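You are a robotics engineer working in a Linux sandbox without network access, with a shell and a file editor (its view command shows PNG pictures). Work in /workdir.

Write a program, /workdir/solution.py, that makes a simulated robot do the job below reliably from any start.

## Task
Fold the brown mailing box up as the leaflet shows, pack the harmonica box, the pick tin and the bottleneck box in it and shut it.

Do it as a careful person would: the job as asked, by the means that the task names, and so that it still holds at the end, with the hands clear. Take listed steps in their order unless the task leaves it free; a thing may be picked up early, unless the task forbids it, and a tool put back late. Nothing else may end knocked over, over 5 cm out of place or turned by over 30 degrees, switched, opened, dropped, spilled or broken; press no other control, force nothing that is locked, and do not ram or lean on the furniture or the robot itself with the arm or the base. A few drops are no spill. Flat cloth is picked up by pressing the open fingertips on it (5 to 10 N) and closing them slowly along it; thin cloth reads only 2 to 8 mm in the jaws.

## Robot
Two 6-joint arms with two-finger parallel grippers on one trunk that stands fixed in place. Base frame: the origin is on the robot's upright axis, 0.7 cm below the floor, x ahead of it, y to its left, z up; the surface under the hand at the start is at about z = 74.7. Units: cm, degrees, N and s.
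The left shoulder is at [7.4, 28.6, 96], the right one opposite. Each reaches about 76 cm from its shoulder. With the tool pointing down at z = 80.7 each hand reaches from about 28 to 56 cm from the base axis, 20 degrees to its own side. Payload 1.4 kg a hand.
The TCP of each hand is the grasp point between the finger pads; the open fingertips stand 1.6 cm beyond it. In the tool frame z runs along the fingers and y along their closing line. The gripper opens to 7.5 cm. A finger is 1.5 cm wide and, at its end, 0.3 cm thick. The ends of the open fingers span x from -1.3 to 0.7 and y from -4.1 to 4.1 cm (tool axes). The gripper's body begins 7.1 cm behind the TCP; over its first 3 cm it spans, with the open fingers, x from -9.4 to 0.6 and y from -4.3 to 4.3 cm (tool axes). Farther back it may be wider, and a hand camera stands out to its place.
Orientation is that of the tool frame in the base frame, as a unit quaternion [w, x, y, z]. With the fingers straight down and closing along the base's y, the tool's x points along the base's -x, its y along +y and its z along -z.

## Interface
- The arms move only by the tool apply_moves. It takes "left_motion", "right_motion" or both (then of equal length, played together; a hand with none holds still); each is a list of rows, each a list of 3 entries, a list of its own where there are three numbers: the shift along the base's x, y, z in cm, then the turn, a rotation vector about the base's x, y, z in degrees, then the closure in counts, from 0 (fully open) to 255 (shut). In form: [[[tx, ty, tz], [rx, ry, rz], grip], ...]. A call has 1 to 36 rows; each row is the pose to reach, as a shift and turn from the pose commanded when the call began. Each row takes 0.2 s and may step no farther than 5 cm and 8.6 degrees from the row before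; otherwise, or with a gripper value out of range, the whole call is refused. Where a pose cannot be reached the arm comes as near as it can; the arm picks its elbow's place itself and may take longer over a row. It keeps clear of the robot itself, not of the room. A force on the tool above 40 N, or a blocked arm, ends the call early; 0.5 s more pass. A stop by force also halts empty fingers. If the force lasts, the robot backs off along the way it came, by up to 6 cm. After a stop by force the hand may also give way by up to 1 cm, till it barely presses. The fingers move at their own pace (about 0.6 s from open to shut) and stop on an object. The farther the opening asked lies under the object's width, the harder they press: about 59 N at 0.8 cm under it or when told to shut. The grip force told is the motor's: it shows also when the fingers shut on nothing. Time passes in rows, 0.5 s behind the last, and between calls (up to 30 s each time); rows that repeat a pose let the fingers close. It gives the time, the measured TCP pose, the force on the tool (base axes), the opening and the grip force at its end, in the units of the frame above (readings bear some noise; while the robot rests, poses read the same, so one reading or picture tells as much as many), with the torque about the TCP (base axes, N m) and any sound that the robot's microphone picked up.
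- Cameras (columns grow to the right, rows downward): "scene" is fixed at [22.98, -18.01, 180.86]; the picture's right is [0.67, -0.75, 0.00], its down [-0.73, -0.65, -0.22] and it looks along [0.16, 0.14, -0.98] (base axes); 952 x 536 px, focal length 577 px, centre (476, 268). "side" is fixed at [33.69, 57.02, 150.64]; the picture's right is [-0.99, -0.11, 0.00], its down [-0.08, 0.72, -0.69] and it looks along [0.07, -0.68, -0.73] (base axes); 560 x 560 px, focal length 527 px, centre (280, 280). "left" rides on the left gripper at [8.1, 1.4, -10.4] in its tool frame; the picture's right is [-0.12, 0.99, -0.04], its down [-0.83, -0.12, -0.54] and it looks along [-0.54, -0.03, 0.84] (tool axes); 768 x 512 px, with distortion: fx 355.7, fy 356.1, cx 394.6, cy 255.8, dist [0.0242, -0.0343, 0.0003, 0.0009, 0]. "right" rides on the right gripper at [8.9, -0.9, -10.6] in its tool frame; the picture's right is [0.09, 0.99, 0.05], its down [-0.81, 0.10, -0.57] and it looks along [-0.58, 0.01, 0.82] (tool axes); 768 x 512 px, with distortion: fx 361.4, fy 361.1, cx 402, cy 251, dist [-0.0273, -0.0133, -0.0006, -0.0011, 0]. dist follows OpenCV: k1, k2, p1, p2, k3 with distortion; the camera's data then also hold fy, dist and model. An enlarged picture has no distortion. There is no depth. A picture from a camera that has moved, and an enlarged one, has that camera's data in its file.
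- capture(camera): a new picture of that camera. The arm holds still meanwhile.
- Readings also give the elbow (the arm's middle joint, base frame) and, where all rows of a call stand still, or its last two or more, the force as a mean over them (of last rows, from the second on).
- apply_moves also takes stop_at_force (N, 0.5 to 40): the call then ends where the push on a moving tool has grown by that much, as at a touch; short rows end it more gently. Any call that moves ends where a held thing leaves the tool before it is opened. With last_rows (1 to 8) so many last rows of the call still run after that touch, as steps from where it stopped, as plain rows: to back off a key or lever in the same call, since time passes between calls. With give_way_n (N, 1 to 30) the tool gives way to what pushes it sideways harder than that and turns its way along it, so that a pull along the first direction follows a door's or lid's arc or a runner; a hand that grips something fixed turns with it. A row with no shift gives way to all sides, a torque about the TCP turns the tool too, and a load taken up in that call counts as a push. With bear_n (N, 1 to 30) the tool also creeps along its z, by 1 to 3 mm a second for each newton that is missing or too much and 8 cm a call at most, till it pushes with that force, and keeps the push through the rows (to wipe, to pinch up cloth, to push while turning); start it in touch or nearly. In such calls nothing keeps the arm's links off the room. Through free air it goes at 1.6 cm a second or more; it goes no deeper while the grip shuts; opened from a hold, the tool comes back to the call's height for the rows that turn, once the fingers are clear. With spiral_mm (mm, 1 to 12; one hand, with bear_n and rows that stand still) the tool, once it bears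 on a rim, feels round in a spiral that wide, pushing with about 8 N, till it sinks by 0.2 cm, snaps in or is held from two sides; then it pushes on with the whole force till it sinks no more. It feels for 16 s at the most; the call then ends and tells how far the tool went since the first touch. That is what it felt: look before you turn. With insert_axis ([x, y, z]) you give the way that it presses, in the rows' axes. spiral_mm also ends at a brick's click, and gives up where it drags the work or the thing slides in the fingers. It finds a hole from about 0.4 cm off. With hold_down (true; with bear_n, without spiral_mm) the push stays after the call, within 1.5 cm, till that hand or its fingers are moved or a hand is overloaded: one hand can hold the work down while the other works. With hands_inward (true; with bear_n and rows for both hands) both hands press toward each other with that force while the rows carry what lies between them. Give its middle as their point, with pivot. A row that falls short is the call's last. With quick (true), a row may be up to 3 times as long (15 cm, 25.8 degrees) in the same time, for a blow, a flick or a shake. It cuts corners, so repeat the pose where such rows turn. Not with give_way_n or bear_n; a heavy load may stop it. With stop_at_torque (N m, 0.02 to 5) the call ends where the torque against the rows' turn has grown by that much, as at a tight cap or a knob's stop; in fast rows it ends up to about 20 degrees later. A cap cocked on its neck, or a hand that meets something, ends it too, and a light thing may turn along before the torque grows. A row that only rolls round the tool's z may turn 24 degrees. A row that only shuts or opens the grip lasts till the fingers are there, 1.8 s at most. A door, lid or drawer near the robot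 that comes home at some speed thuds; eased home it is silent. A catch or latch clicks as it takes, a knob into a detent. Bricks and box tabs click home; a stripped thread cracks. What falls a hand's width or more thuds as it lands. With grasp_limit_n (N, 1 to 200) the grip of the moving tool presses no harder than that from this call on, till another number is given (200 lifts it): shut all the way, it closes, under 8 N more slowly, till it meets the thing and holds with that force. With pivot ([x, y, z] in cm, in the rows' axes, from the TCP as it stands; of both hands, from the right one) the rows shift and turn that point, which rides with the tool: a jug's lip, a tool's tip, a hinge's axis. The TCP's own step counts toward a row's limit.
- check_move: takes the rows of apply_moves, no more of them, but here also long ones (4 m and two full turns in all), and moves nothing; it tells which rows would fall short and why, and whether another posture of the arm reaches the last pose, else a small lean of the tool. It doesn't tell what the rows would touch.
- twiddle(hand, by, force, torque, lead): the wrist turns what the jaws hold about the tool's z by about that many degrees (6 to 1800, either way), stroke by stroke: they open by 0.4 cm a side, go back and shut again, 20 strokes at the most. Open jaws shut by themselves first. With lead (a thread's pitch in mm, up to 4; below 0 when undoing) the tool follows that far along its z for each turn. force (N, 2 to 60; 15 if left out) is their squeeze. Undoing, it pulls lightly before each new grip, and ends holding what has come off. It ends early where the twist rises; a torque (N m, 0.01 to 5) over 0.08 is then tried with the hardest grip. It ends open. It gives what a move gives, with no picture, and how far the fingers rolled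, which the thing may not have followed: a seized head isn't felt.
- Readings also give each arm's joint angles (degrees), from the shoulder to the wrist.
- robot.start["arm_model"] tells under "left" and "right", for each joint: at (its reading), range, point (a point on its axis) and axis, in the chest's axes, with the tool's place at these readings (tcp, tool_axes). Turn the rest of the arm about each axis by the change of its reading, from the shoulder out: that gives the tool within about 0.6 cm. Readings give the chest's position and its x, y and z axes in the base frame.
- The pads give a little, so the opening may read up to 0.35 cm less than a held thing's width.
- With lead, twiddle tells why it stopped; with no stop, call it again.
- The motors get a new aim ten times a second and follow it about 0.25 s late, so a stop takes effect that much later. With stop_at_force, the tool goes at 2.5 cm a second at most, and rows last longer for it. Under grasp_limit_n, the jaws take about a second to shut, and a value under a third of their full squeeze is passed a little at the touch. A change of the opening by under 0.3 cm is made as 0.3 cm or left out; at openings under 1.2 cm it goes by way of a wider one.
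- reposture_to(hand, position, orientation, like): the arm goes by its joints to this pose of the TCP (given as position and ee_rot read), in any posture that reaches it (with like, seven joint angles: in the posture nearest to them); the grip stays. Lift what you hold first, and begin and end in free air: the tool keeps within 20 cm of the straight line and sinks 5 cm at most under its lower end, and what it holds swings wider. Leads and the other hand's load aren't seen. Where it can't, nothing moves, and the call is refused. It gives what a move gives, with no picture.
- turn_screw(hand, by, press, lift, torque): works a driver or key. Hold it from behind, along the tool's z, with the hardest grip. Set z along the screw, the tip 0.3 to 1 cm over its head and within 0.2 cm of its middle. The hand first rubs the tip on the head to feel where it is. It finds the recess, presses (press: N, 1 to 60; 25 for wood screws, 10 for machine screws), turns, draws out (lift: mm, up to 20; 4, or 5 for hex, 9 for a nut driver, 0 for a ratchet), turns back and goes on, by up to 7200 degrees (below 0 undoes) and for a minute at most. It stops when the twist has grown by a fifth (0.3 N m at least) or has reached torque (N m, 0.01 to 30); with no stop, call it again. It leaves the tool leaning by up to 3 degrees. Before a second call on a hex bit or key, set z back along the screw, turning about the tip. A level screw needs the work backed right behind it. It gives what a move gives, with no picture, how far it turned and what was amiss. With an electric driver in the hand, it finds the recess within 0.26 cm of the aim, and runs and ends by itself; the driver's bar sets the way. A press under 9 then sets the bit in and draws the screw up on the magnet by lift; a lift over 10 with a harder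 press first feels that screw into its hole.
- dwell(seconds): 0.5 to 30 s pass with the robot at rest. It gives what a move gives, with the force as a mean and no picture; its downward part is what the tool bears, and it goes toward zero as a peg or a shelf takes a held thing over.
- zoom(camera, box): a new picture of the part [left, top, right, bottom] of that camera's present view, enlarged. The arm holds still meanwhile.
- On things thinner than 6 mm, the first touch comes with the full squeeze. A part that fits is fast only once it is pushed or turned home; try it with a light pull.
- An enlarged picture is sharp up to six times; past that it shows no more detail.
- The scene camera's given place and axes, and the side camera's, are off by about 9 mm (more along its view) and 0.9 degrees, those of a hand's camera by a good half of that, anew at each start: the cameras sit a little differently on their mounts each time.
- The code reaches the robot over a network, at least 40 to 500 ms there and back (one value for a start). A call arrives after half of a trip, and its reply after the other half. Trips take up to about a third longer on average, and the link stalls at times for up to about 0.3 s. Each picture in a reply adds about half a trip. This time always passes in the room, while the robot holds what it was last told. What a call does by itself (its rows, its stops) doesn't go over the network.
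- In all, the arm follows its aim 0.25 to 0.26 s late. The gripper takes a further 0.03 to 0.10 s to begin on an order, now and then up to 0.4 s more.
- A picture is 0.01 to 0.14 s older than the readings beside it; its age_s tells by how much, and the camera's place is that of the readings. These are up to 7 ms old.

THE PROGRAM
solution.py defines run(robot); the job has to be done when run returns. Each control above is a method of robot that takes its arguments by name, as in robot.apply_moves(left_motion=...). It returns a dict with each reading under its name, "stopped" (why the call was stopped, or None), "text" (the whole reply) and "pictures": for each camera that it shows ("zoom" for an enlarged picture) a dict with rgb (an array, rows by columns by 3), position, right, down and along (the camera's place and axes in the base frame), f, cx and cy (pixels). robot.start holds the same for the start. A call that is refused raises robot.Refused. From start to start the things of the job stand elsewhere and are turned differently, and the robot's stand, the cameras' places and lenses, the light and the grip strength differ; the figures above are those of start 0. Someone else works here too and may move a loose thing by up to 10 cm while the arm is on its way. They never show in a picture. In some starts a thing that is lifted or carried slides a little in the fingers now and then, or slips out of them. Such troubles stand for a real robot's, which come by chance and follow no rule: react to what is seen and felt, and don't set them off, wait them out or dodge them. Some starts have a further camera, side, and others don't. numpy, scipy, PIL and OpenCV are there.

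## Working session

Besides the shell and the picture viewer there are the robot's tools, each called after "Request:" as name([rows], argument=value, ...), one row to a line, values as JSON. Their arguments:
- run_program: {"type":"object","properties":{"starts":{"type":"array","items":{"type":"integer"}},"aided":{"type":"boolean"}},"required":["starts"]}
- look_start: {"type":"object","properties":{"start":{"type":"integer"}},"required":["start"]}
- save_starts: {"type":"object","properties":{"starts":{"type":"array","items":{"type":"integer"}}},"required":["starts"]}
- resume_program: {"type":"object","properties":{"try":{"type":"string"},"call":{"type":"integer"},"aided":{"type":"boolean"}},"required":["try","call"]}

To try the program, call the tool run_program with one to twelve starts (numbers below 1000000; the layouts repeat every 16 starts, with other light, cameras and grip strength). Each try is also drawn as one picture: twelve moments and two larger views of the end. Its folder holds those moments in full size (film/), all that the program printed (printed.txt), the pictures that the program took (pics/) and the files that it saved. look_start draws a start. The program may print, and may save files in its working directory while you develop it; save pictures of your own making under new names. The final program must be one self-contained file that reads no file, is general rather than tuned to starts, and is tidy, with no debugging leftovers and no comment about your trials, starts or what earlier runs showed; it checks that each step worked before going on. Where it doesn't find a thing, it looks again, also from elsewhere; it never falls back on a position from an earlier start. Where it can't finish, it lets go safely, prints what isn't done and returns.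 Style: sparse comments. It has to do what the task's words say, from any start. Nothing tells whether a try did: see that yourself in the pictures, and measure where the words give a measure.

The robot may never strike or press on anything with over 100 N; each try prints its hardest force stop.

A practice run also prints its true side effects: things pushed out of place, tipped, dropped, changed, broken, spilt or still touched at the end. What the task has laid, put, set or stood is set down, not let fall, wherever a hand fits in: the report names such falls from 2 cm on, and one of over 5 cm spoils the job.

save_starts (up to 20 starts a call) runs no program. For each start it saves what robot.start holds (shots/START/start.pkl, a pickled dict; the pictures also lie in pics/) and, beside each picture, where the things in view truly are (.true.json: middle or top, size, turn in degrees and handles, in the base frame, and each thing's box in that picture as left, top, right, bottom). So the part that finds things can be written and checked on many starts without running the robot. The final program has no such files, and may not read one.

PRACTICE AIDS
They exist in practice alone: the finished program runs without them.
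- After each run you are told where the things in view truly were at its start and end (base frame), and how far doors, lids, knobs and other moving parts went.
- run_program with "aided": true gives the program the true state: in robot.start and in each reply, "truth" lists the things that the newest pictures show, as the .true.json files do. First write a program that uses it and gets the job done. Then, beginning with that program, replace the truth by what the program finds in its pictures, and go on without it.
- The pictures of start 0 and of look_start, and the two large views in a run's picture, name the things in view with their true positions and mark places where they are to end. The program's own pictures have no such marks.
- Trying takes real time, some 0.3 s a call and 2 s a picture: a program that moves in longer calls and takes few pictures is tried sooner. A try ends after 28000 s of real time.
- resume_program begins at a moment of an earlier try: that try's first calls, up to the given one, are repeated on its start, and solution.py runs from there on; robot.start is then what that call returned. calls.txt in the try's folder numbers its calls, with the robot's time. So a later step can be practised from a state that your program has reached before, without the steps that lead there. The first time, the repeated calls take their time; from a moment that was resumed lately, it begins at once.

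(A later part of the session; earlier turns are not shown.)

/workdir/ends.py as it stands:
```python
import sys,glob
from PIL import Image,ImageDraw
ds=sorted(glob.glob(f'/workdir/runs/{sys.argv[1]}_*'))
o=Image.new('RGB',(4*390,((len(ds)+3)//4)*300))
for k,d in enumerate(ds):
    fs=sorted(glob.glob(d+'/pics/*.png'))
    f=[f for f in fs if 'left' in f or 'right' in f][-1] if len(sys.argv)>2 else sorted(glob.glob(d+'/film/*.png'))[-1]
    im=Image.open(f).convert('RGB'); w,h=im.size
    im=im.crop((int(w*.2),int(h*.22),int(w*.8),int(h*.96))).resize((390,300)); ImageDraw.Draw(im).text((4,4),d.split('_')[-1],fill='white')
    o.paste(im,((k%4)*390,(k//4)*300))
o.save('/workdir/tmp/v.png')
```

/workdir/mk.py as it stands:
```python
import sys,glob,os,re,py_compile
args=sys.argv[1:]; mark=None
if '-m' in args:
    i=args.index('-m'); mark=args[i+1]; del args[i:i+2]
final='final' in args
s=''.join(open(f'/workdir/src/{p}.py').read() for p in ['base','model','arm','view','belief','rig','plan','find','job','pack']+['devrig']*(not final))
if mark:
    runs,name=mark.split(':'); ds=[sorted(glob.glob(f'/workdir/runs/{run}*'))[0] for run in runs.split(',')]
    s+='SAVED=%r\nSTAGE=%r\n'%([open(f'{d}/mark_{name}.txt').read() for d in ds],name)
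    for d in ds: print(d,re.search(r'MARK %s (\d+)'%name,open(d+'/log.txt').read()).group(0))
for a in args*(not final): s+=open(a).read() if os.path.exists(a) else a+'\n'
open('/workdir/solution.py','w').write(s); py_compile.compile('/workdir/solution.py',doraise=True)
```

```bash
cd /workdir && ./an 100 | grep -v '^$'; python3 ends.py 100
```

```text
== 100_start103
[552] shut: ERR(-0.8 -0.1 +0.2 -0) B=88 L=94 FL=85
== 100_start105
!! [103] stand_up S+ row 4 (left hand):  40 N 
MISHAP stand_up S+ the left hand was stopped
!! [264] roll_front row 2 (left hand): the held thing left the tool
!! [384] overbend W+ right hand  row 3 (row 3: the arm would meet the other arm; short by 0.4 cm and 0.0 degre
[548] shut: B=88 L=94 W+=88 FL=85
 2 stand_up S+:;
== 100_start107
[593] shut: B=88 L=94 FL=85
== 100_start111
!! [397] pack harm row 4 (left hand): the held thing left the tool
[511] shut: B=88 L=94 W+=90(84) FL=85
== 100_start115
[394] change_hold: ERR(-0.4 -0.6 -0.1 -1) 
[555] shut: ERR(-1.1 -0.6 -0.1 -1) B=88 L=94 FL=85
== 100_start131
[584] shut: ERR(-0.8 -0.3 +0.3 -1) 
[610] shut: ERR(-0.7 -0.3 +0.3 -1) B=88 L=94 FL=85
== 100_start147
[521] shut: box 32.9 2.7 -175 ERR(-0.7 -0.4 +0.2 -0) B=88 L=94 W+=88 FL=85
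== 100_start163
[593] shut: ERR(-0.8 -0.4 +0.1 -1) B=88 L=94 FL=85
== 100_start1651
!! [322] roll_front row 1 (left hand): the held thing left the tool
[661] shut: box 33.1 5.3 -180 ERR(-0.8 -0.4 +0.0 -0) BE+=91 B=89 L=93 W+=88 FL=87
 3 stand_up S+:;
== 100_start1702
!! [435] fold_wings left hand  row 1 (row 1: the arm can't take that pose from this posture; short by 0.0 cm a
!! [517] draw row 3 (right hand): the held thing left the tool
[592] shut: ERR(+0.3 +0.5 -0.0 +1) B=88 L=94 FL=86
== 100_start1790
!! [48] break_crease S- row 15 (left hand):  40 N 
MISHAP break_crease S- the left hand was stopped
[512] shut: box 35.9 5.7 173 ERR(-0.7 -0.1 +0.2 -0) B=86 L=82 FL=92
[518] shut: ERR(-0.7 -0.1 +0.2 -0) 
[542] shut: ERR(-0.7 -0.1 +0.2 -0) L=94 FL=85
== 100_start99
[428] change_hold: ERR(-0.6 -0.5 -0.0 -1) 
[629] shut: ERR(-0.9 -0.3 -0.1 -1) 
[656] shut: ERR(-1.0 -0.4 -0.2 -0) B=88 L=94 FL=85
```

View /workdir/tmp/v.png

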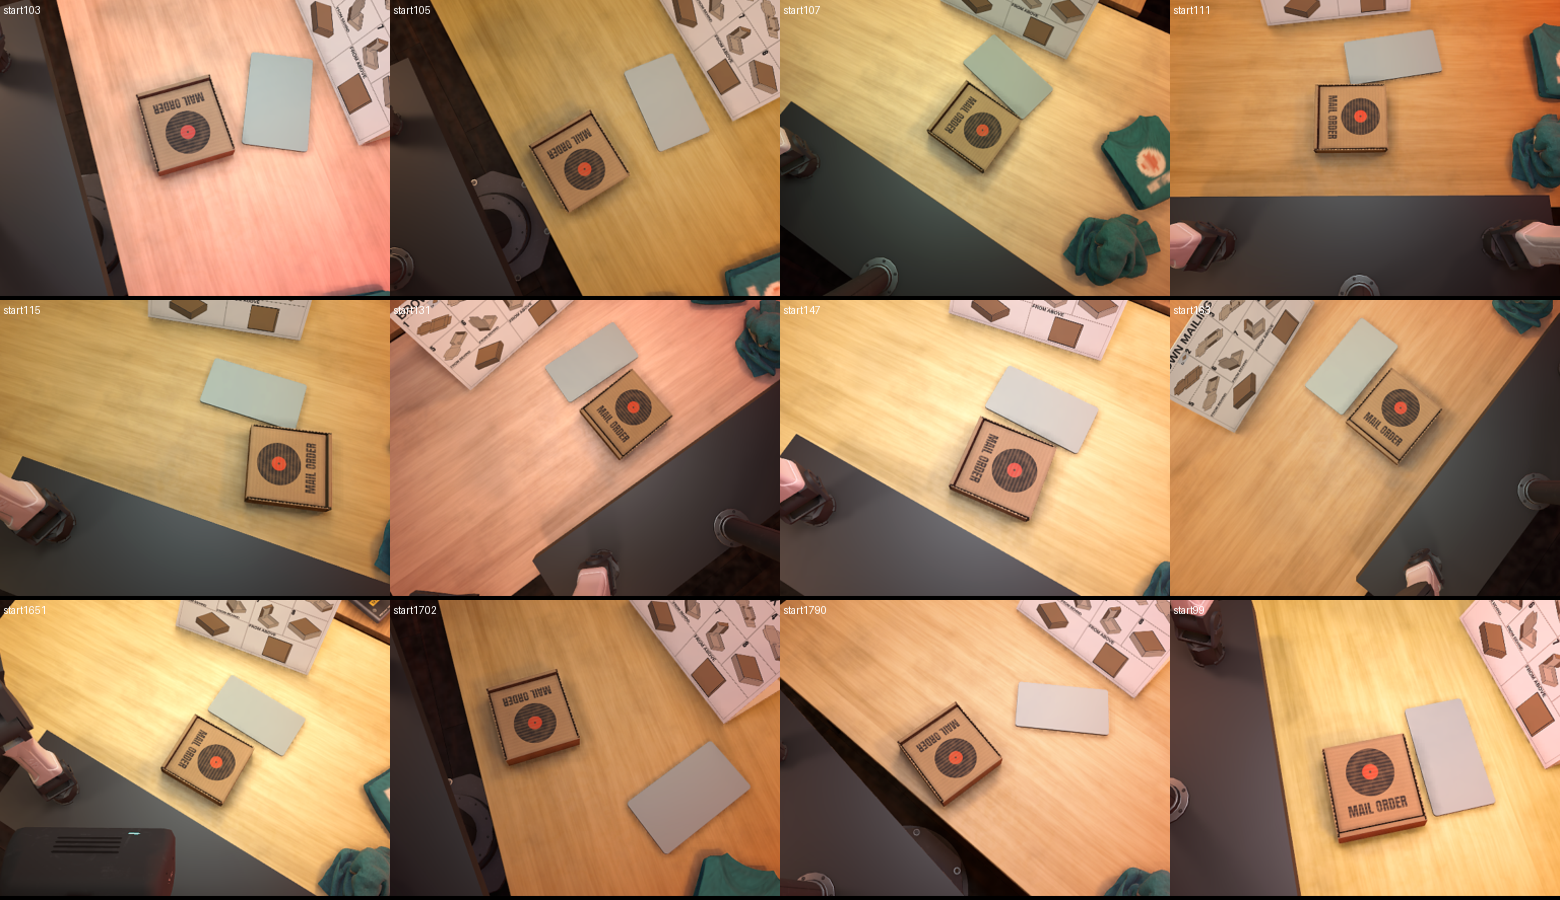

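```bash
cd /workdir && python3 mk.py final && python3 lint.py; wc solution.py; diff solution.py old/final_099.py; grep -n "truth\|open(\|pickle\|imwrite\|np.save\|np.load" solution.py | head
```

```text
longest [134, 134, 136, 136, 137, 137, 138, 138] 0
["        print('Not done: %s (%s).' % (', '.join(name for name, _ in todo), trouble))"]
['# Blank frame: origin under the middle of the floor, x across, y toward the lid, z up.', "# A hand's place is always that of the middle between its fingertips.", '# A cut is darker than the face beside it, unless it looks up; then either of its borders may show.']
  2241  13591 110645 solution.py
1869,1870d1868
<         if self.box['tip'] < tip - 9:
<             raise Mishap('the box has slid in the jaws')
```

```bash
cd /workdir && grep -n "#" solution.py | head -80; grep -n "print(" solution.py
```

```text
126:# ---------------------------------------------------------------- the blank
127:# Blank frame: origin under the middle of the floor, x across, y toward the lid, z up.
290:# ---------------------------------------------------------------- the arms
291:# A hand's place is always that of the middle between its fingertips.
480:# ---------------------------------------------------------------- pictures
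575:        # A cut is darker than the face beside it, unless it looks up; then either of its borders may show.
706:# ---------------------------------------------------------------- the robot
876:# ---------------------------------------------------------------- planning
1139:# ---------------------------------------------------------------- finding things
1401:# ---------------------------------------------------------------- folding
1920:# ---------------------------------------------------------------- packing
2107:# ---------------------------------------------------------------- the job
2240:        print('Not done: %s (%s).' % (', '.join(name for name, _ in todo), trouble))
```

Request:
run_program(starts=[3203,3223,3241,3259,3279,3281,3300,3318,3336,3354,3373,3390])

```text
start 3203: the program ran to its end; ended at 1117 s after 578 calls; force stops 0; side effects: none; picture: runs/101_start3203/film.png
truly, at the start (base frame, cm): brown mailing box middle [27.4, 21.3, 73.4], turned -179.0 degrees; harmonica box middle [52.5, -7.8, 75.4], turned -2.0 degrees; brown mailing box inside top [27.4, 21.1, 73.6], turned -179.0 degrees; pick tin middle [50.8, 0.4, 75.3], turned 170.0 degrees; bottleneck box middle [52.4, 7.9, 75.7], turned 130.0 degrees; teal band t-shirt middle [27.7, -44.7, 76.4], its own corners (two of the hem, then the upper outer ends) [[19.8, -45.3, 73.4], [27.0, -44.3, 73.4], [32.8, -54.4, 73.4], [22.0, -37.1, 73.4]], the middle of its top edge [36.1, -46.7, 73.8], 20% lying open; folded teal t-shirt middle [53.8, -47.1, 76.2]; folded teal t-shirt middle [53.6, -46.3, 74.2]; brown mailing box back wall middle [27.5, 9.5, 73.4], turned to -0.0 degrees (shut 90.0, open 0.0); brown mailing box right side middle [16.1, 21.1,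 73.4], turned to 0.0 degrees (shut 90.0, open 0.0); brown mailing box left side middle [38.6, 21.4, 73.4], turned to 0.0 degrees (shut 90.0, open 0.0); brown mailing box front wall middle [27.2, 33.0, 73.4], turned to -0.0 degrees (shut 90.0, open 0.0); brown mailing box right back ear middle [16.3, 9.5, 73.4], turned to 0.0 degrees (shut 90.0, open 0.0); brown mailing box left back ear middle [38.7, 9.7, 73.4], turned to 0.0 degrees (shut 90.0, open 0.0); brown mailing box wall top middle [27.2, 35.9, 73.4], turned to -0.0 degrees (shut 90.0, open 0.0); brown mailing box right front ear middle [16.0, 32.9, 73.4], turned to -0.0 degrees (shut 90.0, open 0.0)
truly, at the end (base frame, cm): brown mailing box middle [33.5, 5.3, 73.4], turned -173.0 degrees; harmonica box middle [37.3, 5.6, 74.8], turned 97.0 degrees; brown mailing box inside top [33.5, 5.1, 73.6], turned -173.0 degrees; pick tin middle [31.4, 0.9, 74.7], turned 116.0 degrees; bottleneck box middle [30.1, 8.2, 75.1], turned 66.0 degrees; teal band t-shirt middle [27.7, -44.6, 76.3], its own corners (two of the hem, then the upper outer ends) [[19.8, -45.3, 73.4], [27.0, -44.3, 73.4], [32.8, -54.3, 73.4], [22.0, -37.1, 73.4]], the middle of its top edge [36.1, -46.7, 73.8], 20% lying open; folded teal t-shirt middle [53.8, -47.1, 76.2]; folded teal t-shirt middle [53.6, -46.3, 74.2]
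truly, parts that move: brown mailing box back wall turns from 90 (shut) to 0 (open) degrees: -0 at the start, -2.5 to 90.5 on the way, 87.7 at the end; brown mailing box right side turns from 90 (shut) to 0 (open) degrees: 0 at the start, 0 to 135.3 on the way, 89.6 at the end; brown mailing box left side turns from 90 (shut) to 0 (open) degrees: 0 at the start, 0 to 143.8 on the way, 89.6 at the end; brown mailing box front wall turns from 90 (shut) to 0 (open) degrees: -0 at the start, -0 to 93.7 on the way, 89.5 at the end; brown mailing box right back ear turns from 90 (shut) to 0 (open) degrees: 0 at the start, -1.9 to 151.1 on the way, 89.9 at the end; brown mailing box left back ear turns from 90 (shut) to 0 (open) degrees: 0 at the start, -21.3 to 152 on the way, 89.8 at the end; brown mailing box wall top turns from 90 (shut) to 0 (open) degrees: -0 at the start, -0 to 98.1 on the way, 80 at the end; brown mailing box right front ear turns from 90 (shut) to 0 (open) degrees: -0 at the start, -1.9 to 131.5 on the way, 89.6 at the end

start 3223: the program ran to its end; ended at 1042 s after 553 calls; force stops 0; side effects: none; picture: runs/101_start3223/film.png
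truly, at the start (base frame, cm): brown mailing box middle [36.7, 19.4, 73.7], turned 170.0 degrees; harmonica box middle [66.9, 11.5, 75.8], turned 157.0 degrees; brown mailing box inside top [36.7, 19.2, 73.9], turned 170.0 degrees; pick tin middle [66.4, 4.9, 75.6], turned 166.0 degrees; bottleneck box middle [61.2, -2.2, 76.0], turned 83.0 degrees; brown mailing box lid middle [32.9, -3.3, 73.7], turned to 0.0 degrees (shut 90.0, open 0.0); brown mailing box lid flap middle [31.1, -13.8, 73.7], turned to 0.0 degrees (shut 90.0, open 0.0); brown mailing box left lid wing middle [42.9, -5.3, 73.7], turned to 0.0 degrees (shut 90.0, open 0.0); brown mailing box right lid wing middle [22.7, -1.9, 73.7], turned to 0.0 degrees (shut 90.0, open 0.0); brown mailing box back wall middle [34.7, 7.8, 73.7], turned to -0.0 degrees (shut 90.0, open 0.0); brown mailing box front wall middle [38.7, 30.9, 73.7], turned to -0.0 degrees (shut 90.0, open 0.0); brown mailing box right front ear middle [27.6, 32.8, 73.7], turned to -0.0 degrees (shut 90.0, open 0.0); brown mailing box right side middle [25.6, 21.2, 73.7], turned to 0.0 degrees (shut 90.0, open 0.0); brown mailing box wall top middle [39.1, 33.8, 73.7], turned to -0.0 degrees (shut 90.0, open 0.0); brown mailing box left back ear middle [45.8, 6.0, 73.7], turned to 0.0 degrees (shut 90.0, open 0.0); brown mailing box inner wall middle [39.6, 36.6, 73.7], turned to 0.0 degrees (shut 90.0, open 0.0)
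truly, at the end (base frame, cm): brown mailing box middle [41.6, 4.8, 73.7], turned -178.0 degrees; harmonica box middle [41.5, 0.9, 75.2], turned -179.0 degrees; brown mailing box inside top [41.6, 4.6, 73.9], turned -178.0 degrees; pick tin middle [45.3, 7.3, 75.0], turned 139.0 degrees; bottleneck box middle [38.4, 7.1, 75.4], turned 3.0 degrees; teal band t-shirt middle [32.4, -41.2, 76.8], its own corners (two of the hem, then the upper outer ends) [[24.5, -41.4, 73.7], [31.7, -40.8, 73.7], [37.0, -51.3, 73.7], [27.2, -33.4, 73.7]], the middle of its top edge [40.7, -43.8, 74.1], 20% lying open
truly, parts that move: brown mailing box lid turns from 90 (shut) to 0 (open) degrees: 0 at the start, -1.1 to 94.5 on the way, 94.5 at the end; brown mailing box lid flap turns from 90 (shut) to 0 (open) degrees: 0 at the start, 0 to 106.2 on the way, 85.3 at the end; brown mailing box left lid wing turns from 90 (shut) to 0 (open) degrees: 0 at the start, 0 to 160.6 on the way, 94.9 at the end; brown mailing box right lid wing turns from 90 (shut) to 0 (open) degrees: 0 at the start, 0 to 148.4 on the way, 88.2 at the end; brown mailing box back wall turns from 90 (shut) to 0 (open) degrees: -0 at the start, -2.3 to 90.5 on the way, 87.7 at the end; brown mailing box front wall turns from 90 (shut) to 0 (open) degrees: -0 at the start, -0 to 93.2 on the way, 89.5 at the end; brown mailing box right front ear turns from 90 (shut) to 0 (open) degrees: -0 at the start, -8.9 to 130.7 on the way, 89.6 at the end; brown mailing box right side turns from 90 (shut) to 0 (open) degrees: 0 at the start, 0 to 138.9 on the way, 89.6 at the end

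start 3241: the program ran to its end; ended at 1135 s after 630 calls; force stops 0; side effects: none; picture: runs/101_start3241/film.png
truly, at the start (base frame, cm): brown mailing box middle [39.7, 15.1, 75.1], turned -166.0 degrees; harmonica box middle [67.7, 13.6, 77.0], turned -152.0 degrees; brown mailing box inside top [39.7, 15.0, 75.2], turned -166.0 degrees; pick tin middle [67.9, 7.5, 77.0], turned -119.0 degrees; bottleneck box middle [65.2, -0.6, 77.2], turned -57.0 degrees; brown mailing box right back ear middle [31.6, 1.1, 75.1], turned to 0.0 degrees (shut 90.0, open 0.0); brown mailing box front wall middle [36.9, 26.5, 75.1], turned to -0.0 degrees (shut 90.0, open 0.0); brown mailing box right side middle [28.8, 12.5, 75.1], turned to 0.0 degrees (shut 90.0, open 0.0); brown mailing box right front ear middle [26.0, 23.9, 75.1], turned to -0.0 degrees (shut 90.0, open 0.0); brown mailing box wall top middle [36.2, 29.3, 75.1], turned to -0.0 degrees (shut 90.0, open 0.0); brown mailing box right lid wing middle [35.3, -9.9, 75.1], turned to 0.0 degrees (shut 90.0, open 0.0); brown mailing box inner wall middle [35.6, 32.1, 75.1], turned to 0.0 degrees (shut 90.0, open 0.0); brown mailing box left side middle [50.6, 17.8, 75.1], turned to 0.0 degrees (shut 90.0, open 0.0); brown mailing box left front ear middle [47.8, 29.2, 75.1], turned to -0.0 degrees (shut 90.0, open 0.0); brown mailing box back wall middle [42.5, 3.7, 75.1], turned to -0.0 degrees (shut 90.0, open 0.0); brown mailing box lid middle [45.1, -7.1, 75.1], turned to 0.0 degrees (shut 90.0, open 0.0)
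truly, at the end (base frame, cm): brown mailing box middle [41.0, 7.7, 75.1], turned 178.0 degrees; harmonica box middle [40.9, 3.1, 76.4], turned 177.0 degrees; brown mailing box inside top [41.0, 7.6, 75.2], turned 178.0 degrees; pick tin middle [44.7, 10.2, 76.4], turned -178.0 degrees; bottleneck box middle [37.8, 10.7, 76.6], turned -32.0 degrees; teal band t-shirt middle [43.2, -45.1, 78.0], its own corners (two of the hem, then the upper outer ends) [[35.3, -46.0, 75.0], [42.5, -45.0, 75.0], [48.4, -55.1, 75.0], [37.5, -37.8, 75.0]], the middle of its top edge [51.6, -47.4, 75.4], 21% lying open
truly, parts that move: brown mailing box right back ear turns from 90 (shut) to 0 (open) degrees: 0 at the start, -12.9 to 150.7 on the way, 89.8 at the end; brown mailing box front wall turns from 90 (shut) to 0 (open) degrees: -0 at the start, -0 to 93.4 on the way, 89.5 at the end; brown mailing box right side turns from 90 (shut) to 0 (open) degrees: 0 at the start, 0 to 140.8 on the way, 89.6 at the end; brown mailing box right front ear turns from 90 (shut) to 0 (open) degrees: -0 at the start, -12.9 to 130.8 on the way, 89.6 at the end; brown mailing box wall top turns from 90 (shut) to 0 (open) degrees: -0 at the start, -0 to 98.3 on the way, 80.6 at the end; brown mailing box right lid wing turns from 90 (shut) to 0 (open) degrees: 0 at the start, 0 to 147.6 on the way, 88 at the end; brown mailing box inner wall turns from 90 (shut) to 0 (open) degrees: 0 at the start, 0 to 108.4 on the way, 98.4 at the end; brown mailing box left side turns from 90 (shut) to 0 (open) degrees: 0 at the start, 0 to 142.2 on the way, 89.6 at the end

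start 3259: the program ran to its end; ended at 1635 s after 813 calls; force stops 0; side effects: none; picture: runs/101_start3259/film.png
truly, at the start (base frame, cm): brown mailing box middle [25.0, 19.3, 74.4], turned -179.0 degrees; harmonica box middle [56.7, 9.6, 76.5], turned 158.0 degrees; brown mailing box inside top [25.0, 19.1, 74.5], turned -179.0 degrees; pick tin middle [55.8, 4.0, 76.3], turned -140.0 degrees; bottleneck box middle [52.3, -3.9, 76.8], turned 149.0 degrees; teal band t-shirt middle [31.3, -43.9, 77.4], its own corners (two of the hem, then the upper outer ends) [[23.5, -45.3, 74.4], [30.6, -43.6, 74.4], [37.4, -53.1, 74.4], [25.0, -36.9, 74.4]], the middle of its top edge [39.9, -45.1, 74.7], 20% lying open; brown mailing box front wall middle [24.7, 31.0, 74.4], turned to -0.0 degrees (shut 90.0, open 0.0); brown mailing box left front ear middle [35.9, 31.3, 74.4], turned to -0.0 degrees (shut 90.0, open 0.0); brown mailing box wall top middle [24.6, 33.9, 74.4], turned to -0.0 degrees (shut 90.0, open 0.0); brown mailing box left side middle [36.2, 19.6, 74.4], turned to 0.0 degrees (shut 90.0, open 0.0); brown mailing box inner wall middle [24.6, 36.7, 74.4], turned to 0.0 degrees (shut 90.0, open 0.0); brown mailing box right side middle [13.8, 19.0, 74.4], turned to 0.0 degrees (shut 90.0, open 0.0); brown mailing box back wall middle [25.3, 7.6, 74.4], turned to -0.0 degrees (shut 90.0, open 0.0); brown mailing box left back ear middle [36.5, 7.9, 74.4], turned to 0.0 degrees (shut 90.0, open 0.0); brown mailing box right back ear middle [14.1, 7.3, 74.4], turned to 0.0 degrees (shut 90.0, open 0.0); folded teal t-shirt middle [56.8, -41.1, 77.2]
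truly, at the end (base frame, cm): brown mailing box middle [44.5, 16.8, 74.4], turned 158.0 degrees; harmonica box middle [42.4, 13.0, 75.9], turned 158.0 degrees; brown mailing box inside top [44.5, 16.7, 74.5], turned 158.0 degrees; pick tin middle [49.1, 17.3, 75.7], turned -168.0 degrees; bottleneck box middle [42.6, 20.8, 76.1], turned 157.0 degrees; teal band t-shirt middle [31.3, -43.9, 77.4], its own corners (two of the hem, then the upper outer ends) [[23.5, -45.3, 74.4], [30.6, -43.6, 74.4], [37.4, -53.1, 74.4], [25.0, -36.9, 74.4]], the middle of its top edge [39.9, -45.1, 74.7], 21% lying open; brown mailing box right front ear middle [42.6, 27.2, 76.9], turned to 89.6 degrees (shut 90.0, open 0.0)
truly, parts that move: brown mailing box front wall turns from 90 (shut) to 0 (open) degrees: -0 at the start, -0 to 93.2 on the way, 89.6 at the end; brown mailing box left front ear turns from 90 (shut) to 0 (open) degrees: -0 at the start, -18.7 to 131.9 on the way, 89.6 at the end; brown mailing box wall top turns from 90 (shut) to 0 (open) degrees: -0 at the start, -0 to 97.6 on the way, 79.3 at the end; brown mailing box left side turns from 90 (shut) to 0 (open) degrees: 0 at the start, 0 to 142.9 on the way, 88.7 at the end; brown mailing box inner wall turns from 90 (shut) to 0 (open) degrees: 0 at the start, 0 to 107 on the way, 99.8 at the end; brown mailing box right side turns from 90 (shut) to 0 (open) degrees: 0 at the start, 0 to 140.9 on the way, 91 at the end; brown mailing box back wall turns from 90 (shut) to 0 (open) degrees: -0 at the start, -2.4 to 90.5 on the way, 43.1 at the end; brown mailing box left back ear turns from 90 (shut) to 0 (open) degrees: 0 at the start, -18.7 to 152.5 on the way, 90.2 at the end
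Not done: shut the lid (the lid stays open).

start 3279: the program ran to its end; ended at 206 s after 135 calls; force stops 0; side effects: none; picture: runs/101_start3279/film.png
truly, at the start (base frame, cm): brown mailing box middle [28.7, 8.4, 74.3], turned 176.0 degrees; harmonica box middle [53.8, -2.1, 76.3], turned -169.0 degrees; brown mailing box inside top [28.7, 8.2, 74.4], turned 176.0 degrees; pick tin middle [56.7, -7.8, 76.2], turned -61.0 degrees; bottleneck box middle [57.7, -16.8, 76.6], turned 84.0 degrees; brown mailing box right side middle [17.5, 9.2, 74.3], turned to 0.0 degrees (shut 90.0, open 0.0); brown mailing box lid middle [27.1, -14.5, 74.3], turned to 0.0 degrees (shut 90.0, open 0.0); brown mailing box back wall middle [27.9, -3.3, 74.3], turned to -0.0 degrees (shut 90.0, open 0.0); brown mailing box left lid wing middle [37.2, -15.5, 74.3], turned to 0.0 degrees (shut 90.0, open 0.0); brown mailing box front wall middle [29.5, 20.1, 74.3], turned to -0.0 degrees (shut 90.0, open 0.0); brown mailing box left side middle [39.9, 7.6, 74.3], turned to 0.0 degrees (shut 90.0, open 0.0); brown mailing box right back ear middle [16.7, -2.5, 74.3], turned to 0.0 degrees (shut 90.0, open 0.0); brown mailing box lid flap middle [26.3, -25.2, 74.3], turned to 0.0 degrees (shut 90.0, open 0.0); brown mailing box right front ear middle [18.4, 20.9, 74.3], turned to -0.0 degrees (shut 90.0, open 0.0); brown mailing box wall top middle [29.7, 23.0, 74.3], turned to -0.0 degrees (shut 90.0, open 0.0); brown mailing box right lid wing middle [16.9, -14.1, 74.3], turned to 0.0 degrees (shut 90.0, open 0.0)
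truly, at the end (base frame, cm): brown mailing box middle [28.7, 8.4, 74.3], turned 176.0 degrees; harmonica box middle [53.8, -2.1, 76.3], turned -169.0 degrees; brown mailing box inside top [28.7, 8.2, 74.4], turned 176.0 degrees; pick tin middle [56.7, -7.8, 76.2], turned -61.0 degrees; bottleneck box middle [57.7, -16.8, 76.6], turned 84.0 degrees; teal band t-shirt middle [28.4, -49.9, 77.3], its own corners (two of the hem, then the upper outer ends) [[20.5, -50.4, 74.3], [27.7, -49.5, 74.3], [33.4, -59.7, 74.2], [22.9, -42.2, 74.2]], the middle of its top edge [36.8, -52.1, 74.6], 20% lying open; brown mailing box lid flap middle [26.3, -25.2, 74.3], turned to 0.0 degrees (shut 90.0, open 0.0); brown mailing box inner wall middle [29.9, 25.8, 74.3], turned to 0.0 degrees (shut 90.0, open 0.0); brown mailing box wall top middle [29.7, 23.0, 74.3], turned to -0.0 degrees (shut 90.0, open 0.0); brown mailing box right front ear middle [18.4, 20.9, 74.3], turned to -0.0 degrees (shut 90.0, open 0.0); folded teal t-shirt middle [54.2, -58.8, 77.1]; brown mailing box front wall middle [29.5, 20.1, 74.3], turned to -0.0 degrees (shut 90.0, open 0.0); folded teal t-shirt middle [53.6, -58.2, 75.1]
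truly, parts that move: brown mailing box right side turns from 90 (shut) to 0 (open) degrees: 0 at the start, 0 to 0 on the way, 0 at the end; brown mailing box lid turns from 90 (shut) to 0 (open) degrees: 0 at the start, 0 to 0 on the way, 0 at the end; brown mailing box back wall turns from 90 (shut) to 0 (open) degrees: -0 at the start, -0 to -0 on the way, -0 at the end; brown mailing box left lid wing turns from 90 (shut) to 0 (open) degrees: 0 at the start, 0 to 0 on the way, 0 at the end; brown mailing box front wall turns from 90 (shut) to 0 (open) degrees: -0 at the start, -0 to -0 on the way, -0 at the end; brown mailing box left side turns from 90 (shut) to 0 (open) degrees: 0 at the start, 0 to 0 on the way, 0 at the end; brown mailing box right back ear turns from 90 (shut) to 0 (open) degrees: 0 at the start, 0 to 0 on the way, 0 at the end; brown mailing box lid flap turns from 90 (shut) to 0 (open) degrees: 0 at the start, 0 to 0 on the way, 0 at the end
Not done: fold up the sides, fold in the ears, roll the front wall, fold up the back wall, fold the wings and the flap, pack the three things, shut the lid (the side- stays at 0 degrees).

start 3281: the program ran to its end; ended at 1082 s after 608 calls; force stops 0; side effects: none; picture: runs/101_start3281/film.png
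truly, at the start (base frame, cm): brown mailing box middle [27.0, 15.4, 73.3], turned 173.0 degrees; harmonica box middle [60.0, 7.0, 75.3], turned 164.0 degrees; brown mailing box inside top [27.0, 15.2, 73.5], turned 173.0 degrees; pick tin middle [57.8, -3.5, 75.2], turned -91.0 degrees; bottleneck box middle [52.2, -9.3, 75.6], turned 9.0 degrees; brown mailing box left lid wing middle [34.2, -9.0, 73.3], turned to 0.0 degrees (shut 90.0, open 0.0); brown mailing box left front ear middle [39.6, 25.6, 73.3], turned to -0.0 degrees (shut 90.0, open 0.0); brown mailing box left side middle [38.2, 13.9, 73.3], turned to 0.0 degrees (shut 90.0, open 0.0); brown mailing box lid middle [24.1, -7.4, 73.3], turned to 0.0 degrees (shut 90.0, open 0.0); brown mailing box front wall middle [28.5, 27.0, 73.3], turned to -0.0 degrees (shut 90.0, open 0.0); brown mailing box wall top middle [28.9, 29.9, 73.3], turned to -0.0 degrees (shut 90.0, open 0.0); brown mailing box lid flap middle [22.8, -18.0, 73.3], turned to 0.0 degrees (shut 90.0, open 0.0); brown mailing box inner wall middle [29.3, 32.7, 73.3], turned to 0.0 degrees (shut 90.0, open 0.0); brown mailing box left back ear middle [36.7, 2.4, 73.3], turned to 0.0 degrees (shut 90.0, open 0.0); brown mailing box back wall middle [25.6, 3.7, 73.3], turned to -0.0 degrees (shut 90.0, open 0.0); brown mailing box right lid wing middle [14.0, -6.4, 73.3], turned to 0.0 degrees (shut 90.0, open 0.0)
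truly, at the end (base frame, cm): brown mailing box middle [36.2, -4.7, 73.3], turned -3.0 degrees; harmonica box middle [36.7, -0.1, 74.7], turned 176.0 degrees; brown mailing box inside top [36.2, -4.6, 73.5], turned -3.0 degrees; pick tin middle [32.0, -7.3, 74.6], turned -2.0 degrees; bottleneck box middle [38.7, -7.9, 75.0], turned -2.0 degrees; teal band t-shirt middle [32.1, -49.1, 76.3], its own corners (two of the hem, then the upper outer ends) [[24.3, -50.4, 73.3], [31.4, -48.8, 73.3], [38.2, -58.3, 73.3], [25.8, -42.1, 73.3]], the middle of its top edge [40.7, -50.3, 73.7], 20% lying open
truly, parts that move: brown mailing box left lid wing turns from 90 (shut) to 0 (open) degrees: 0 at the start, 0 to 158.9 on the way, 94.1 at the end; brown mailing box left front ear turns from 90 (shut) to 0 (open) degrees: -0 at the start, -14 to 130.8 on the way, 89.6 at the end; brown mailing box left side turns from 90 (shut) to 0 (open) degrees: 0 at the start, 0 to 141.3 on the way, 89.6 at the end; brown mailing box lid turns from 90 (shut) to 0 (open) degrees: 0 at the start, -1.3 to 94.5 on the way, 94.5 at the end; brown mailing box front wall turns from 90 (shut) to 0 (open) degrees: -0 at the start, -0 to 93.8 on the way, 89.5 at the end; brown mailing box wall top turns from 90 (shut) to 0 (open) degrees: -0 at the start, -0 to 97.4 on the way, 79.4 at the end; brown mailing box lid flap turns from 90 (shut) to 0 (open) degrees: 0 at the start, 0 to 106.6 on the way, 85.3 at the end; brown mailing box inner wall turns from 90 (shut) to 0 (open) degrees: 0 at the start, 0 to 109.3 on the way, 99.7 at the end

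start 3300: the program ran to its end; ended at 1040 s after 521 calls; force stops 0; side effects: none; picture: runs/101_start3300/film.png
truly, at the start (base frame, cm): brown mailing box middle [43.3, 5.6, 73.6], turned -5.0 degrees; harmonica box middle [54.2, -22.6, 75.6], turned -37.0 degrees; brown mailing box inside top [43.3, 5.8, 73.8], turned -5.0 degrees; pick tin middle [53.0, -32.1, 75.4], turned 121.0 degrees; bottleneck box middle [48.2, -37.4, 75.8], turned 154.0 degrees; teal band t-shirt middle [25.5, -53.4, 76.6], its own corners (two of the hem, then the upper outer ends) [[17.6, -53.0, 73.6], [24.9, -52.9, 73.6], [29.4, -63.7, 73.6], [20.9, -45.1, 73.6]], the middle of its top edge [33.6, -56.5, 74.0], 20% lying open; brown mailing box left side middle [32.1, 6.5, 73.6], turned to 0.0 degrees (shut 90.0, open 0.0); brown mailing box left front ear middle [31.1, -5.2, 73.6], turned to -0.0 degrees (shut 90.0, open 0.0); brown mailing box left back ear middle [33.1, 18.2, 73.6], turned to 0.0 degrees (shut 90.0, open 0.0); brown mailing box front wall middle [42.3, -6.1, 73.6], turned to -0.0 degrees (shut 90.0, open 0.0); brown mailing box wall top middle [42.1, -8.9, 73.6], turned to -0.0 degrees (shut 90.0, open 0.0); brown mailing box inner wall middle [41.8, -11.8, 73.6], turned to -0.0 degrees (shut 90.0, open 0.0); folded teal t-shirt middle [54.7, -59.4, 76.4]; brown mailing box back wall middle [44.2, 17.3, 73.6], turned to -0.0 degrees (shut 90.0, open 0.0); folded teal t-shirt middle [53.8, -59.3, 74.4]; brown mailing box right side middle [54.4, 4.7, 73.6], turned to 0.0 degrees (shut 90.0, open 0.0)
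truly, at the end (base frame, cm): brown mailing box middle [41.8, -4.1, 73.6], turned 1.0 degrees; harmonica box middle [41.1, -0.1, 75.1], turned 1.0 degrees; brown mailing box inside top [41.8, -3.9, 73.8], turned 1.0 degrees; pick tin middle [37.7, -6.8, 74.9], turned 7.0 degrees; teal band t-shirt middle [25.5, -53.4, 76.6], its own corners (two of the hem, then the upper outer ends) [[17.6, -53.0, 73.6], [24.9, -52.9, 73.6], [29.4, -63.7, 73.6], [20.9, -45.1, 73.6]], the middle of its top edge [33.6, -56.5, 74.0], 20% lying open; folded teal t-shirt middle [54.7, -59.4, 76.4]; folded teal t-shirt middle [53.8, -59.3, 74.4]
truly, parts that move: brown mailing box left side turns from 90 (shut) to 0 (open) degrees: 0 at the start, 0 to 139.6 on the way, 89.6 at the end; brown mailing box left front ear turns from 90 (shut) to 0 (open) degrees: -0 at the start, -10.3 to 131.4 on the way, 89.6 at the end; brown mailing box left back ear turns from 90 (shut) to 0 (open) degrees: 0 at the start, -10.3 to 151 on the way, 89.8 at the end; brown mailing box front wall turns from 90 (shut) to 0 (open) degrees: -0 at the start, -0 to 93.5 on the way, 89.5 at the end; brown mailing box wall top turns from 90 (shut) to 0 (open) degrees: -0 at the start, -0 to 97.5 on the way, 80.4 at the end; brown mailing box inner wall turns from 90 (shut) to 0 (open) degrees: -0 at the start, -0 to 109.8 on the way, 98.7 at the end; brown mailing box back wall turns from 90 (shut) to 0 (open) degrees: -0 at the start, -2.2 to 90.5 on the way, 87.7 at the end; brown mailing box right side turns from 90 (shut) to 0 (open) degrees: 0 at the start, 0 to 142.5 on the way, 89.6 at the end

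start 3318: the program ran to its end; ended at 1275 s after 582 calls; force stops 0; side effects: none; picture: runs/101_start3318/film.png
truly, at the start (base frame, cm): brown mailing box middle [41.5, 11.0, 75.0], turned 147.0 degrees; harmonica box middle [71.6, -26.1, 77.0], turned -93.0 degrees; brown mailing box inside top [41.4, 10.8, 75.1], turned 147.0 degrees; pick tin middle [65.5, -30.9, 76.9], turned -159.0 degrees; bottleneck box middle [57.6, -28.3, 77.2], turned -118.0 degrees; brown mailing box right back ear middle [25.8, 7.4, 75.0], turned to 0.0 degrees (shut 90.0, open 0.0); brown mailing box back wall middle [35.1, 1.2, 75.0], turned to -0.0 degrees (shut 90.0, open 0.0); brown mailing box right lid wing middle [20.2, -2.8, 75.0], turned to 0.0 degrees (shut 90.0, open 0.0); brown mailing box lid middle [28.9, -8.2, 75.0], turned to -0.0 degrees (shut 90.0, open 0.0); teal band t-shirt middle [32.2, -49.1, 78.0], its own corners (two of the hem, then the upper outer ends) [[24.3, -48.6, 75.0], [31.6, -48.7, 75.0], [36.0, -59.5, 74.9], [27.7, -40.8, 74.9]], the middle of its top edge [40.3, -52.3, 75.3], 20% lying open; brown mailing box right side middle [32.2, 17.2, 75.0], turned to 0.0 degrees (shut 90.0, open 0.0); brown mailing box left back ear middle [44.5, -4.9, 75.0], turned to 0.0 degrees (shut 90.0, open 0.0); brown mailing box left lid wing middle [37.2, -14.1, 75.0], turned to 0.0 degrees (shut 90.0, open 0.0); brown mailing box lid flap middle [23.0, -17.1, 75.0], turned to 0.0 degrees (shut 90.0, open 0.0); brown mailing box left side middle [50.9, 4.8, 75.0], turned to -0.0 degrees (shut 90.0, open 0.0); brown mailing box right front ear middle [38.6, 27.0, 75.0], turned to -0.0 degrees (shut 90.0, open 0.0)
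truly, at the end (base frame, cm): brown mailing box middle [38.9, 5.0, 75.0], turned 174.0 degrees; harmonica box middle [38.9, 0.6, 76.3], turned 175.0 degrees; brown mailing box inside top [38.9, 4.9, 75.1], turned 174.0 degrees; pick tin middle [35.5, 7.8, 76.3], turned 166.0 degrees; bottleneck box middle [42.3, 7.3, 76.6], turned 175.0 degrees; teal band t-shirt middle [32.2, -49.1, 77.9], its own corners (two of the hem, then the upper outer ends) [[24.3, -48.6, 75.0], [31.6, -48.7, 75.0], [36.0, -59.4, 74.9], [27.7, -40.8, 74.9]], the middle of its top edge [40.3, -52.3, 75.3], 21% lying open
truly, parts that move: brown mailing box right back ear turns from 90 (shut) to 0 (open) degrees: 0 at the start, -13.6 to 151 on the way, 89.9 at the end; brown mailing box back wall turns from 90 (shut) to 0 (open) degrees: -0 at the start, -2.5 to 90.5 on the way, 87.7 at the end; brown mailing box right lid wing turns from 90 (shut) to 0 (open) degrees: 0 at the start, 0 to 148.9 on the way, 88.6 at the end; brown mailing box lid turns from 90 (shut) to 0 (open) degrees: -0 at the start, -1.2 to 94.5 on the way, 94.5 at the end; brown mailing box right side turns from 90 (shut) to 0 (open) degrees: 0 at the start, 0 to 141.1 on the way, 89.6 at the end; brown mailing box left back ear turns from 90 (shut) to 0 (open) degrees: 0 at the start, -14.3 to 152.1 on the way, 89.9 at the end; brown mailing box left lid wing turns from 90 (shut) to 0 (open) degrees: 0 at the start, 0 to 157.6 on the way, 93.2 at the end; brown mailing box lid flap turns from 90 (shut) to 0 (open) degrees: 0 at the start, 0 to 106.1 on the way, 85.3 at the end

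start 3336: the program ran to its end; ended at 1164 s after 624 calls; force stops 0; side effects: none; picture: runs/101_start3336/film.png
truly, at the start (base frame, cm): brown mailing box middle [30.0, 8.8, 73.8], turned 169.0 degrees; harmonica box middle [55.1, -11.5, 75.9], turned -164.0 degrees; brown mailing box inside top [30.0, 8.6, 73.9], turned 169.0 degrees; pick tin middle [58.2, -19.2, 75.6], turned -130.0 degrees; bottleneck box middle [56.3, -27.4, 76.2], turned 127.0 degrees; teal band t-shirt middle [27.1, -55.1, 76.8], its own corners (two of the hem, then the upper outer ends) [[19.2, -55.4, 73.8], [26.4, -54.7, 73.8], [31.8, -65.1, 73.8], [21.8, -47.3, 73.8]], the middle of its top edge [35.4, -57.5, 74.1], 20% lying open; brown mailing box right side middle [19.0, 10.9, 73.8], turned to 0.0 degrees (shut 90.0, open 0.0); brown mailing box back wall middle [27.8, -2.7, 73.8], turned to -0.0 degrees (shut 90.0, open 0.0); brown mailing box right back ear middle [16.8, -0.5, 73.8], turned to 0.0 degrees (shut 90.0, open 0.0); brown mailing box front wall middle [32.2, 20.3, 73.8], turned to -0.0 degrees (shut 90.0, open 0.0); brown mailing box left side middle [41.0, 6.7, 73.8], turned to 0.0 degrees (shut 90.0, open 0.0); brown mailing box right front ear middle [21.2, 22.5, 73.8], turned to -0.0 degrees (shut 90.0, open 0.0); brown mailing box wall top middle [32.8, 23.2, 73.8], turned to -0.0 degrees (shut 90.0, open 0.0); brown mailing box left back ear middle [38.8, -4.8, 73.8], turned to 0.0 degrees (shut 90.0, open 0.0); folded teal t-shirt middle [53.7, -55.6, 76.6]; folded teal t-shirt middle [53.0, -55.2, 74.6]
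truly, at the end (base frame, cm): brown mailing box middle [36.0, 5.1, 73.8], turned 170.0 degrees; harmonica box middle [34.8, 0.7, 75.2], turned 171.0 degrees; brown mailing box inside top [36.0, 4.9, 73.9], turned 170.0 degrees; pick tin middle [32.1, 8.5, 75.0], turned -23.0 degrees; bottleneck box middle [39.1, 7.0, 75.5], turned 171.0 degrees; teal band t-shirt middle [27.1, -55.1, 76.8], its own corners (two of the hem, then the upper outer ends) [[19.2, -55.4, 73.8], [26.4, -54.7, 73.8], [31.8, -65.1, 73.8], [21.8, -47.3, 73.8]], the middle of its top edge [35.4, -57.5, 74.1], 20% lying open; folded teal t-shirt middle [53.7, -55.6, 76.6]; folded teal t-shirt middle [53.0, -55.2, 74.6]
truly, parts that move: brown mailing box right side turns from 90 (shut) to 0 (open) degrees: 0 at the start, 0 to 140.5 on the way, 90.8 at the end; brown mailing box back wall turns from 90 (shut) to 0 (open) degrees: -0 at the start, -2.5 to 90.5 on the way, 87.7 at the end; brown mailing box right back ear turns from 90 (shut) to 0 (open) degrees: 0 at the start, -12.2 to 150.7 on the way, 89.5 at the end; brown mailing box front wall turns from 90 (shut) to 0 (open) degrees: -0 at the start, -0 to 93.3 on the way, 89.5 at the end; brown mailing box left side turns from 90 (shut) to 0 (open) degrees: 0 at the start, 0 to 142.3 on the way, 89.6 at the end; brown mailing box right front ear turns from 90 (shut) to 0 (open) degrees: -0 at the start, -12.2 to 131 on the way, 89.6 at the end; brown mailing box wall top turns from 90 (shut) to 0 (open) degrees: -0 at the start, -0.1 to 97.4 on the way, 80.8 at the end; brown mailing box left back ear turns from 90 (shut) to 0 (open) degrees: 0 at the start, -17 to 151.2 on the way, 89.8 at the end

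start 3354: the program ran to its end; ended at 990 s after 530 calls; force stops 0; side effects: none; picture: runs/101_start3354/film.png
truly, at the start (base frame, cm): brown mailing box middle [38.5, 14.1, 74.4], turned 164.0 degrees; harmonica box middle [59.8, -23.0, 76.4], turned -25.0 degrees; brown mailing box inside top [38.5, 14.0, 74.6], turned 164.0 degrees; pick tin middle [61.7, -15.2, 76.3], turned 22.0 degrees; bottleneck box middle [68.2, -9.4, 76.6], turned 163.0 degrees; brown mailing box lid flap middle [29.5, -18.3, 74.4], turned to 0.0 degrees (shut 90.0, open 0.0); brown mailing box right side middle [27.7, 17.2, 74.4], turned to 0.0 degrees (shut 90.0, open 0.0); brown mailing box right back ear middle [24.6, 5.9, 74.4], turned to 0.0 degrees (shut 90.0, open 0.0); brown mailing box left lid wing middle [42.1, -11.0, 74.4], turned to 0.0 degrees (shut 90.0, open 0.0); brown mailing box back wall middle [35.4, 2.8, 74.4], turned to -0.0 degrees (shut 90.0, open 0.0); brown mailing box lid middle [32.4, -7.9, 74.4], turned to 0.0 degrees (shut 90.0, open 0.0); brown mailing box right front ear middle [30.9, 28.5, 74.4], turned to -0.0 degrees (shut 90.0, open 0.0); brown mailing box front wall middle [41.7, 25.4, 74.4], turned to -0.0 degrees (shut 90.0, open 0.0); brown mailing box right lid wing middle [22.4, -5.5, 74.4], turned to 0.0 degrees (shut 90.0, open 0.0); brown mailing box left side middle [49.3, 11.1, 74.4], turned to 0.0 degrees (shut 90.0, open 0.0); brown mailing box left back ear middle [46.2, -0.1, 74.4], turned to 0.0 degrees (shut 90.0, open 0.0)
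truly, at the end (base frame, cm): brown mailing box middle [40.3, 3.9, 74.4], turned 173.0 degrees; harmonica box middle [39.9, -0.5, 75.8], turned -7.0 degrees; brown mailing box inside top [40.3, 3.8, 74.6], turned 173.0 degrees; pick tin middle [36.9, 6.8, 75.7], turned -15.0 degrees; bottleneck box middle [44.1, 6.4, 76.0], turned 174.0 degrees; teal band t-shirt middle [30.7, -48.8, 77.4], its own corners (two of the hem, then the upper outer ends) [[22.8, -48.4, 74.4], [30.1, -48.4, 74.4], [34.4, -59.2, 74.4], [26.2, -40.6, 74.4]], the middle of its top edge [38.8, -52.1, 74.8], 20% lying open
truly, parts that move: brown mailing box lid flap turns from 90 (shut) to 0 (open) degrees: 0 at the start, 0 to 106.2 on the way, 85.3 at the end; brown mailing box right side turns from 90 (shut) to 0 (open) degrees: 0 at the start, 0 to 139.9 on the way, 89.6 at the end; brown mailing box right back ear turns from 90 (shut) to 0 (open) degrees: 0 at the start, -11 to 150.8 on the way, 89.9 at the end; brown mailing box left lid wing turns from 90 (shut) to 0 (open) degrees: 0 at the start, 0 to 159.4 on the way, 94.1 at the end; brown mailing box back wall turns from 90 (shut) to 0 (open) degrees: -0 at the start, -2.4 to 90.5 on the way, 87.7 at the end; brown mailing box lid turns from 90 (shut) to 0 (open) degrees: 0 at the start, -1.2 to 94.5 on the way, 94.5 at the end; brown mailing box right front ear turns from 90 (shut) to 0 (open) degrees: -0 at the start, -11 to 131.4 on the way, 89.6 at the end; brown mailing box front wall turns from 90 (shut) to 0 (open) degrees: -0 at the start, -0 to 93.4 on the way, 89.5 at the end

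start 3373: the program ran to its end; ended at 1241 s after 647 calls; force stops 0; side effects: none; picture: runs/101_start3373/film.png
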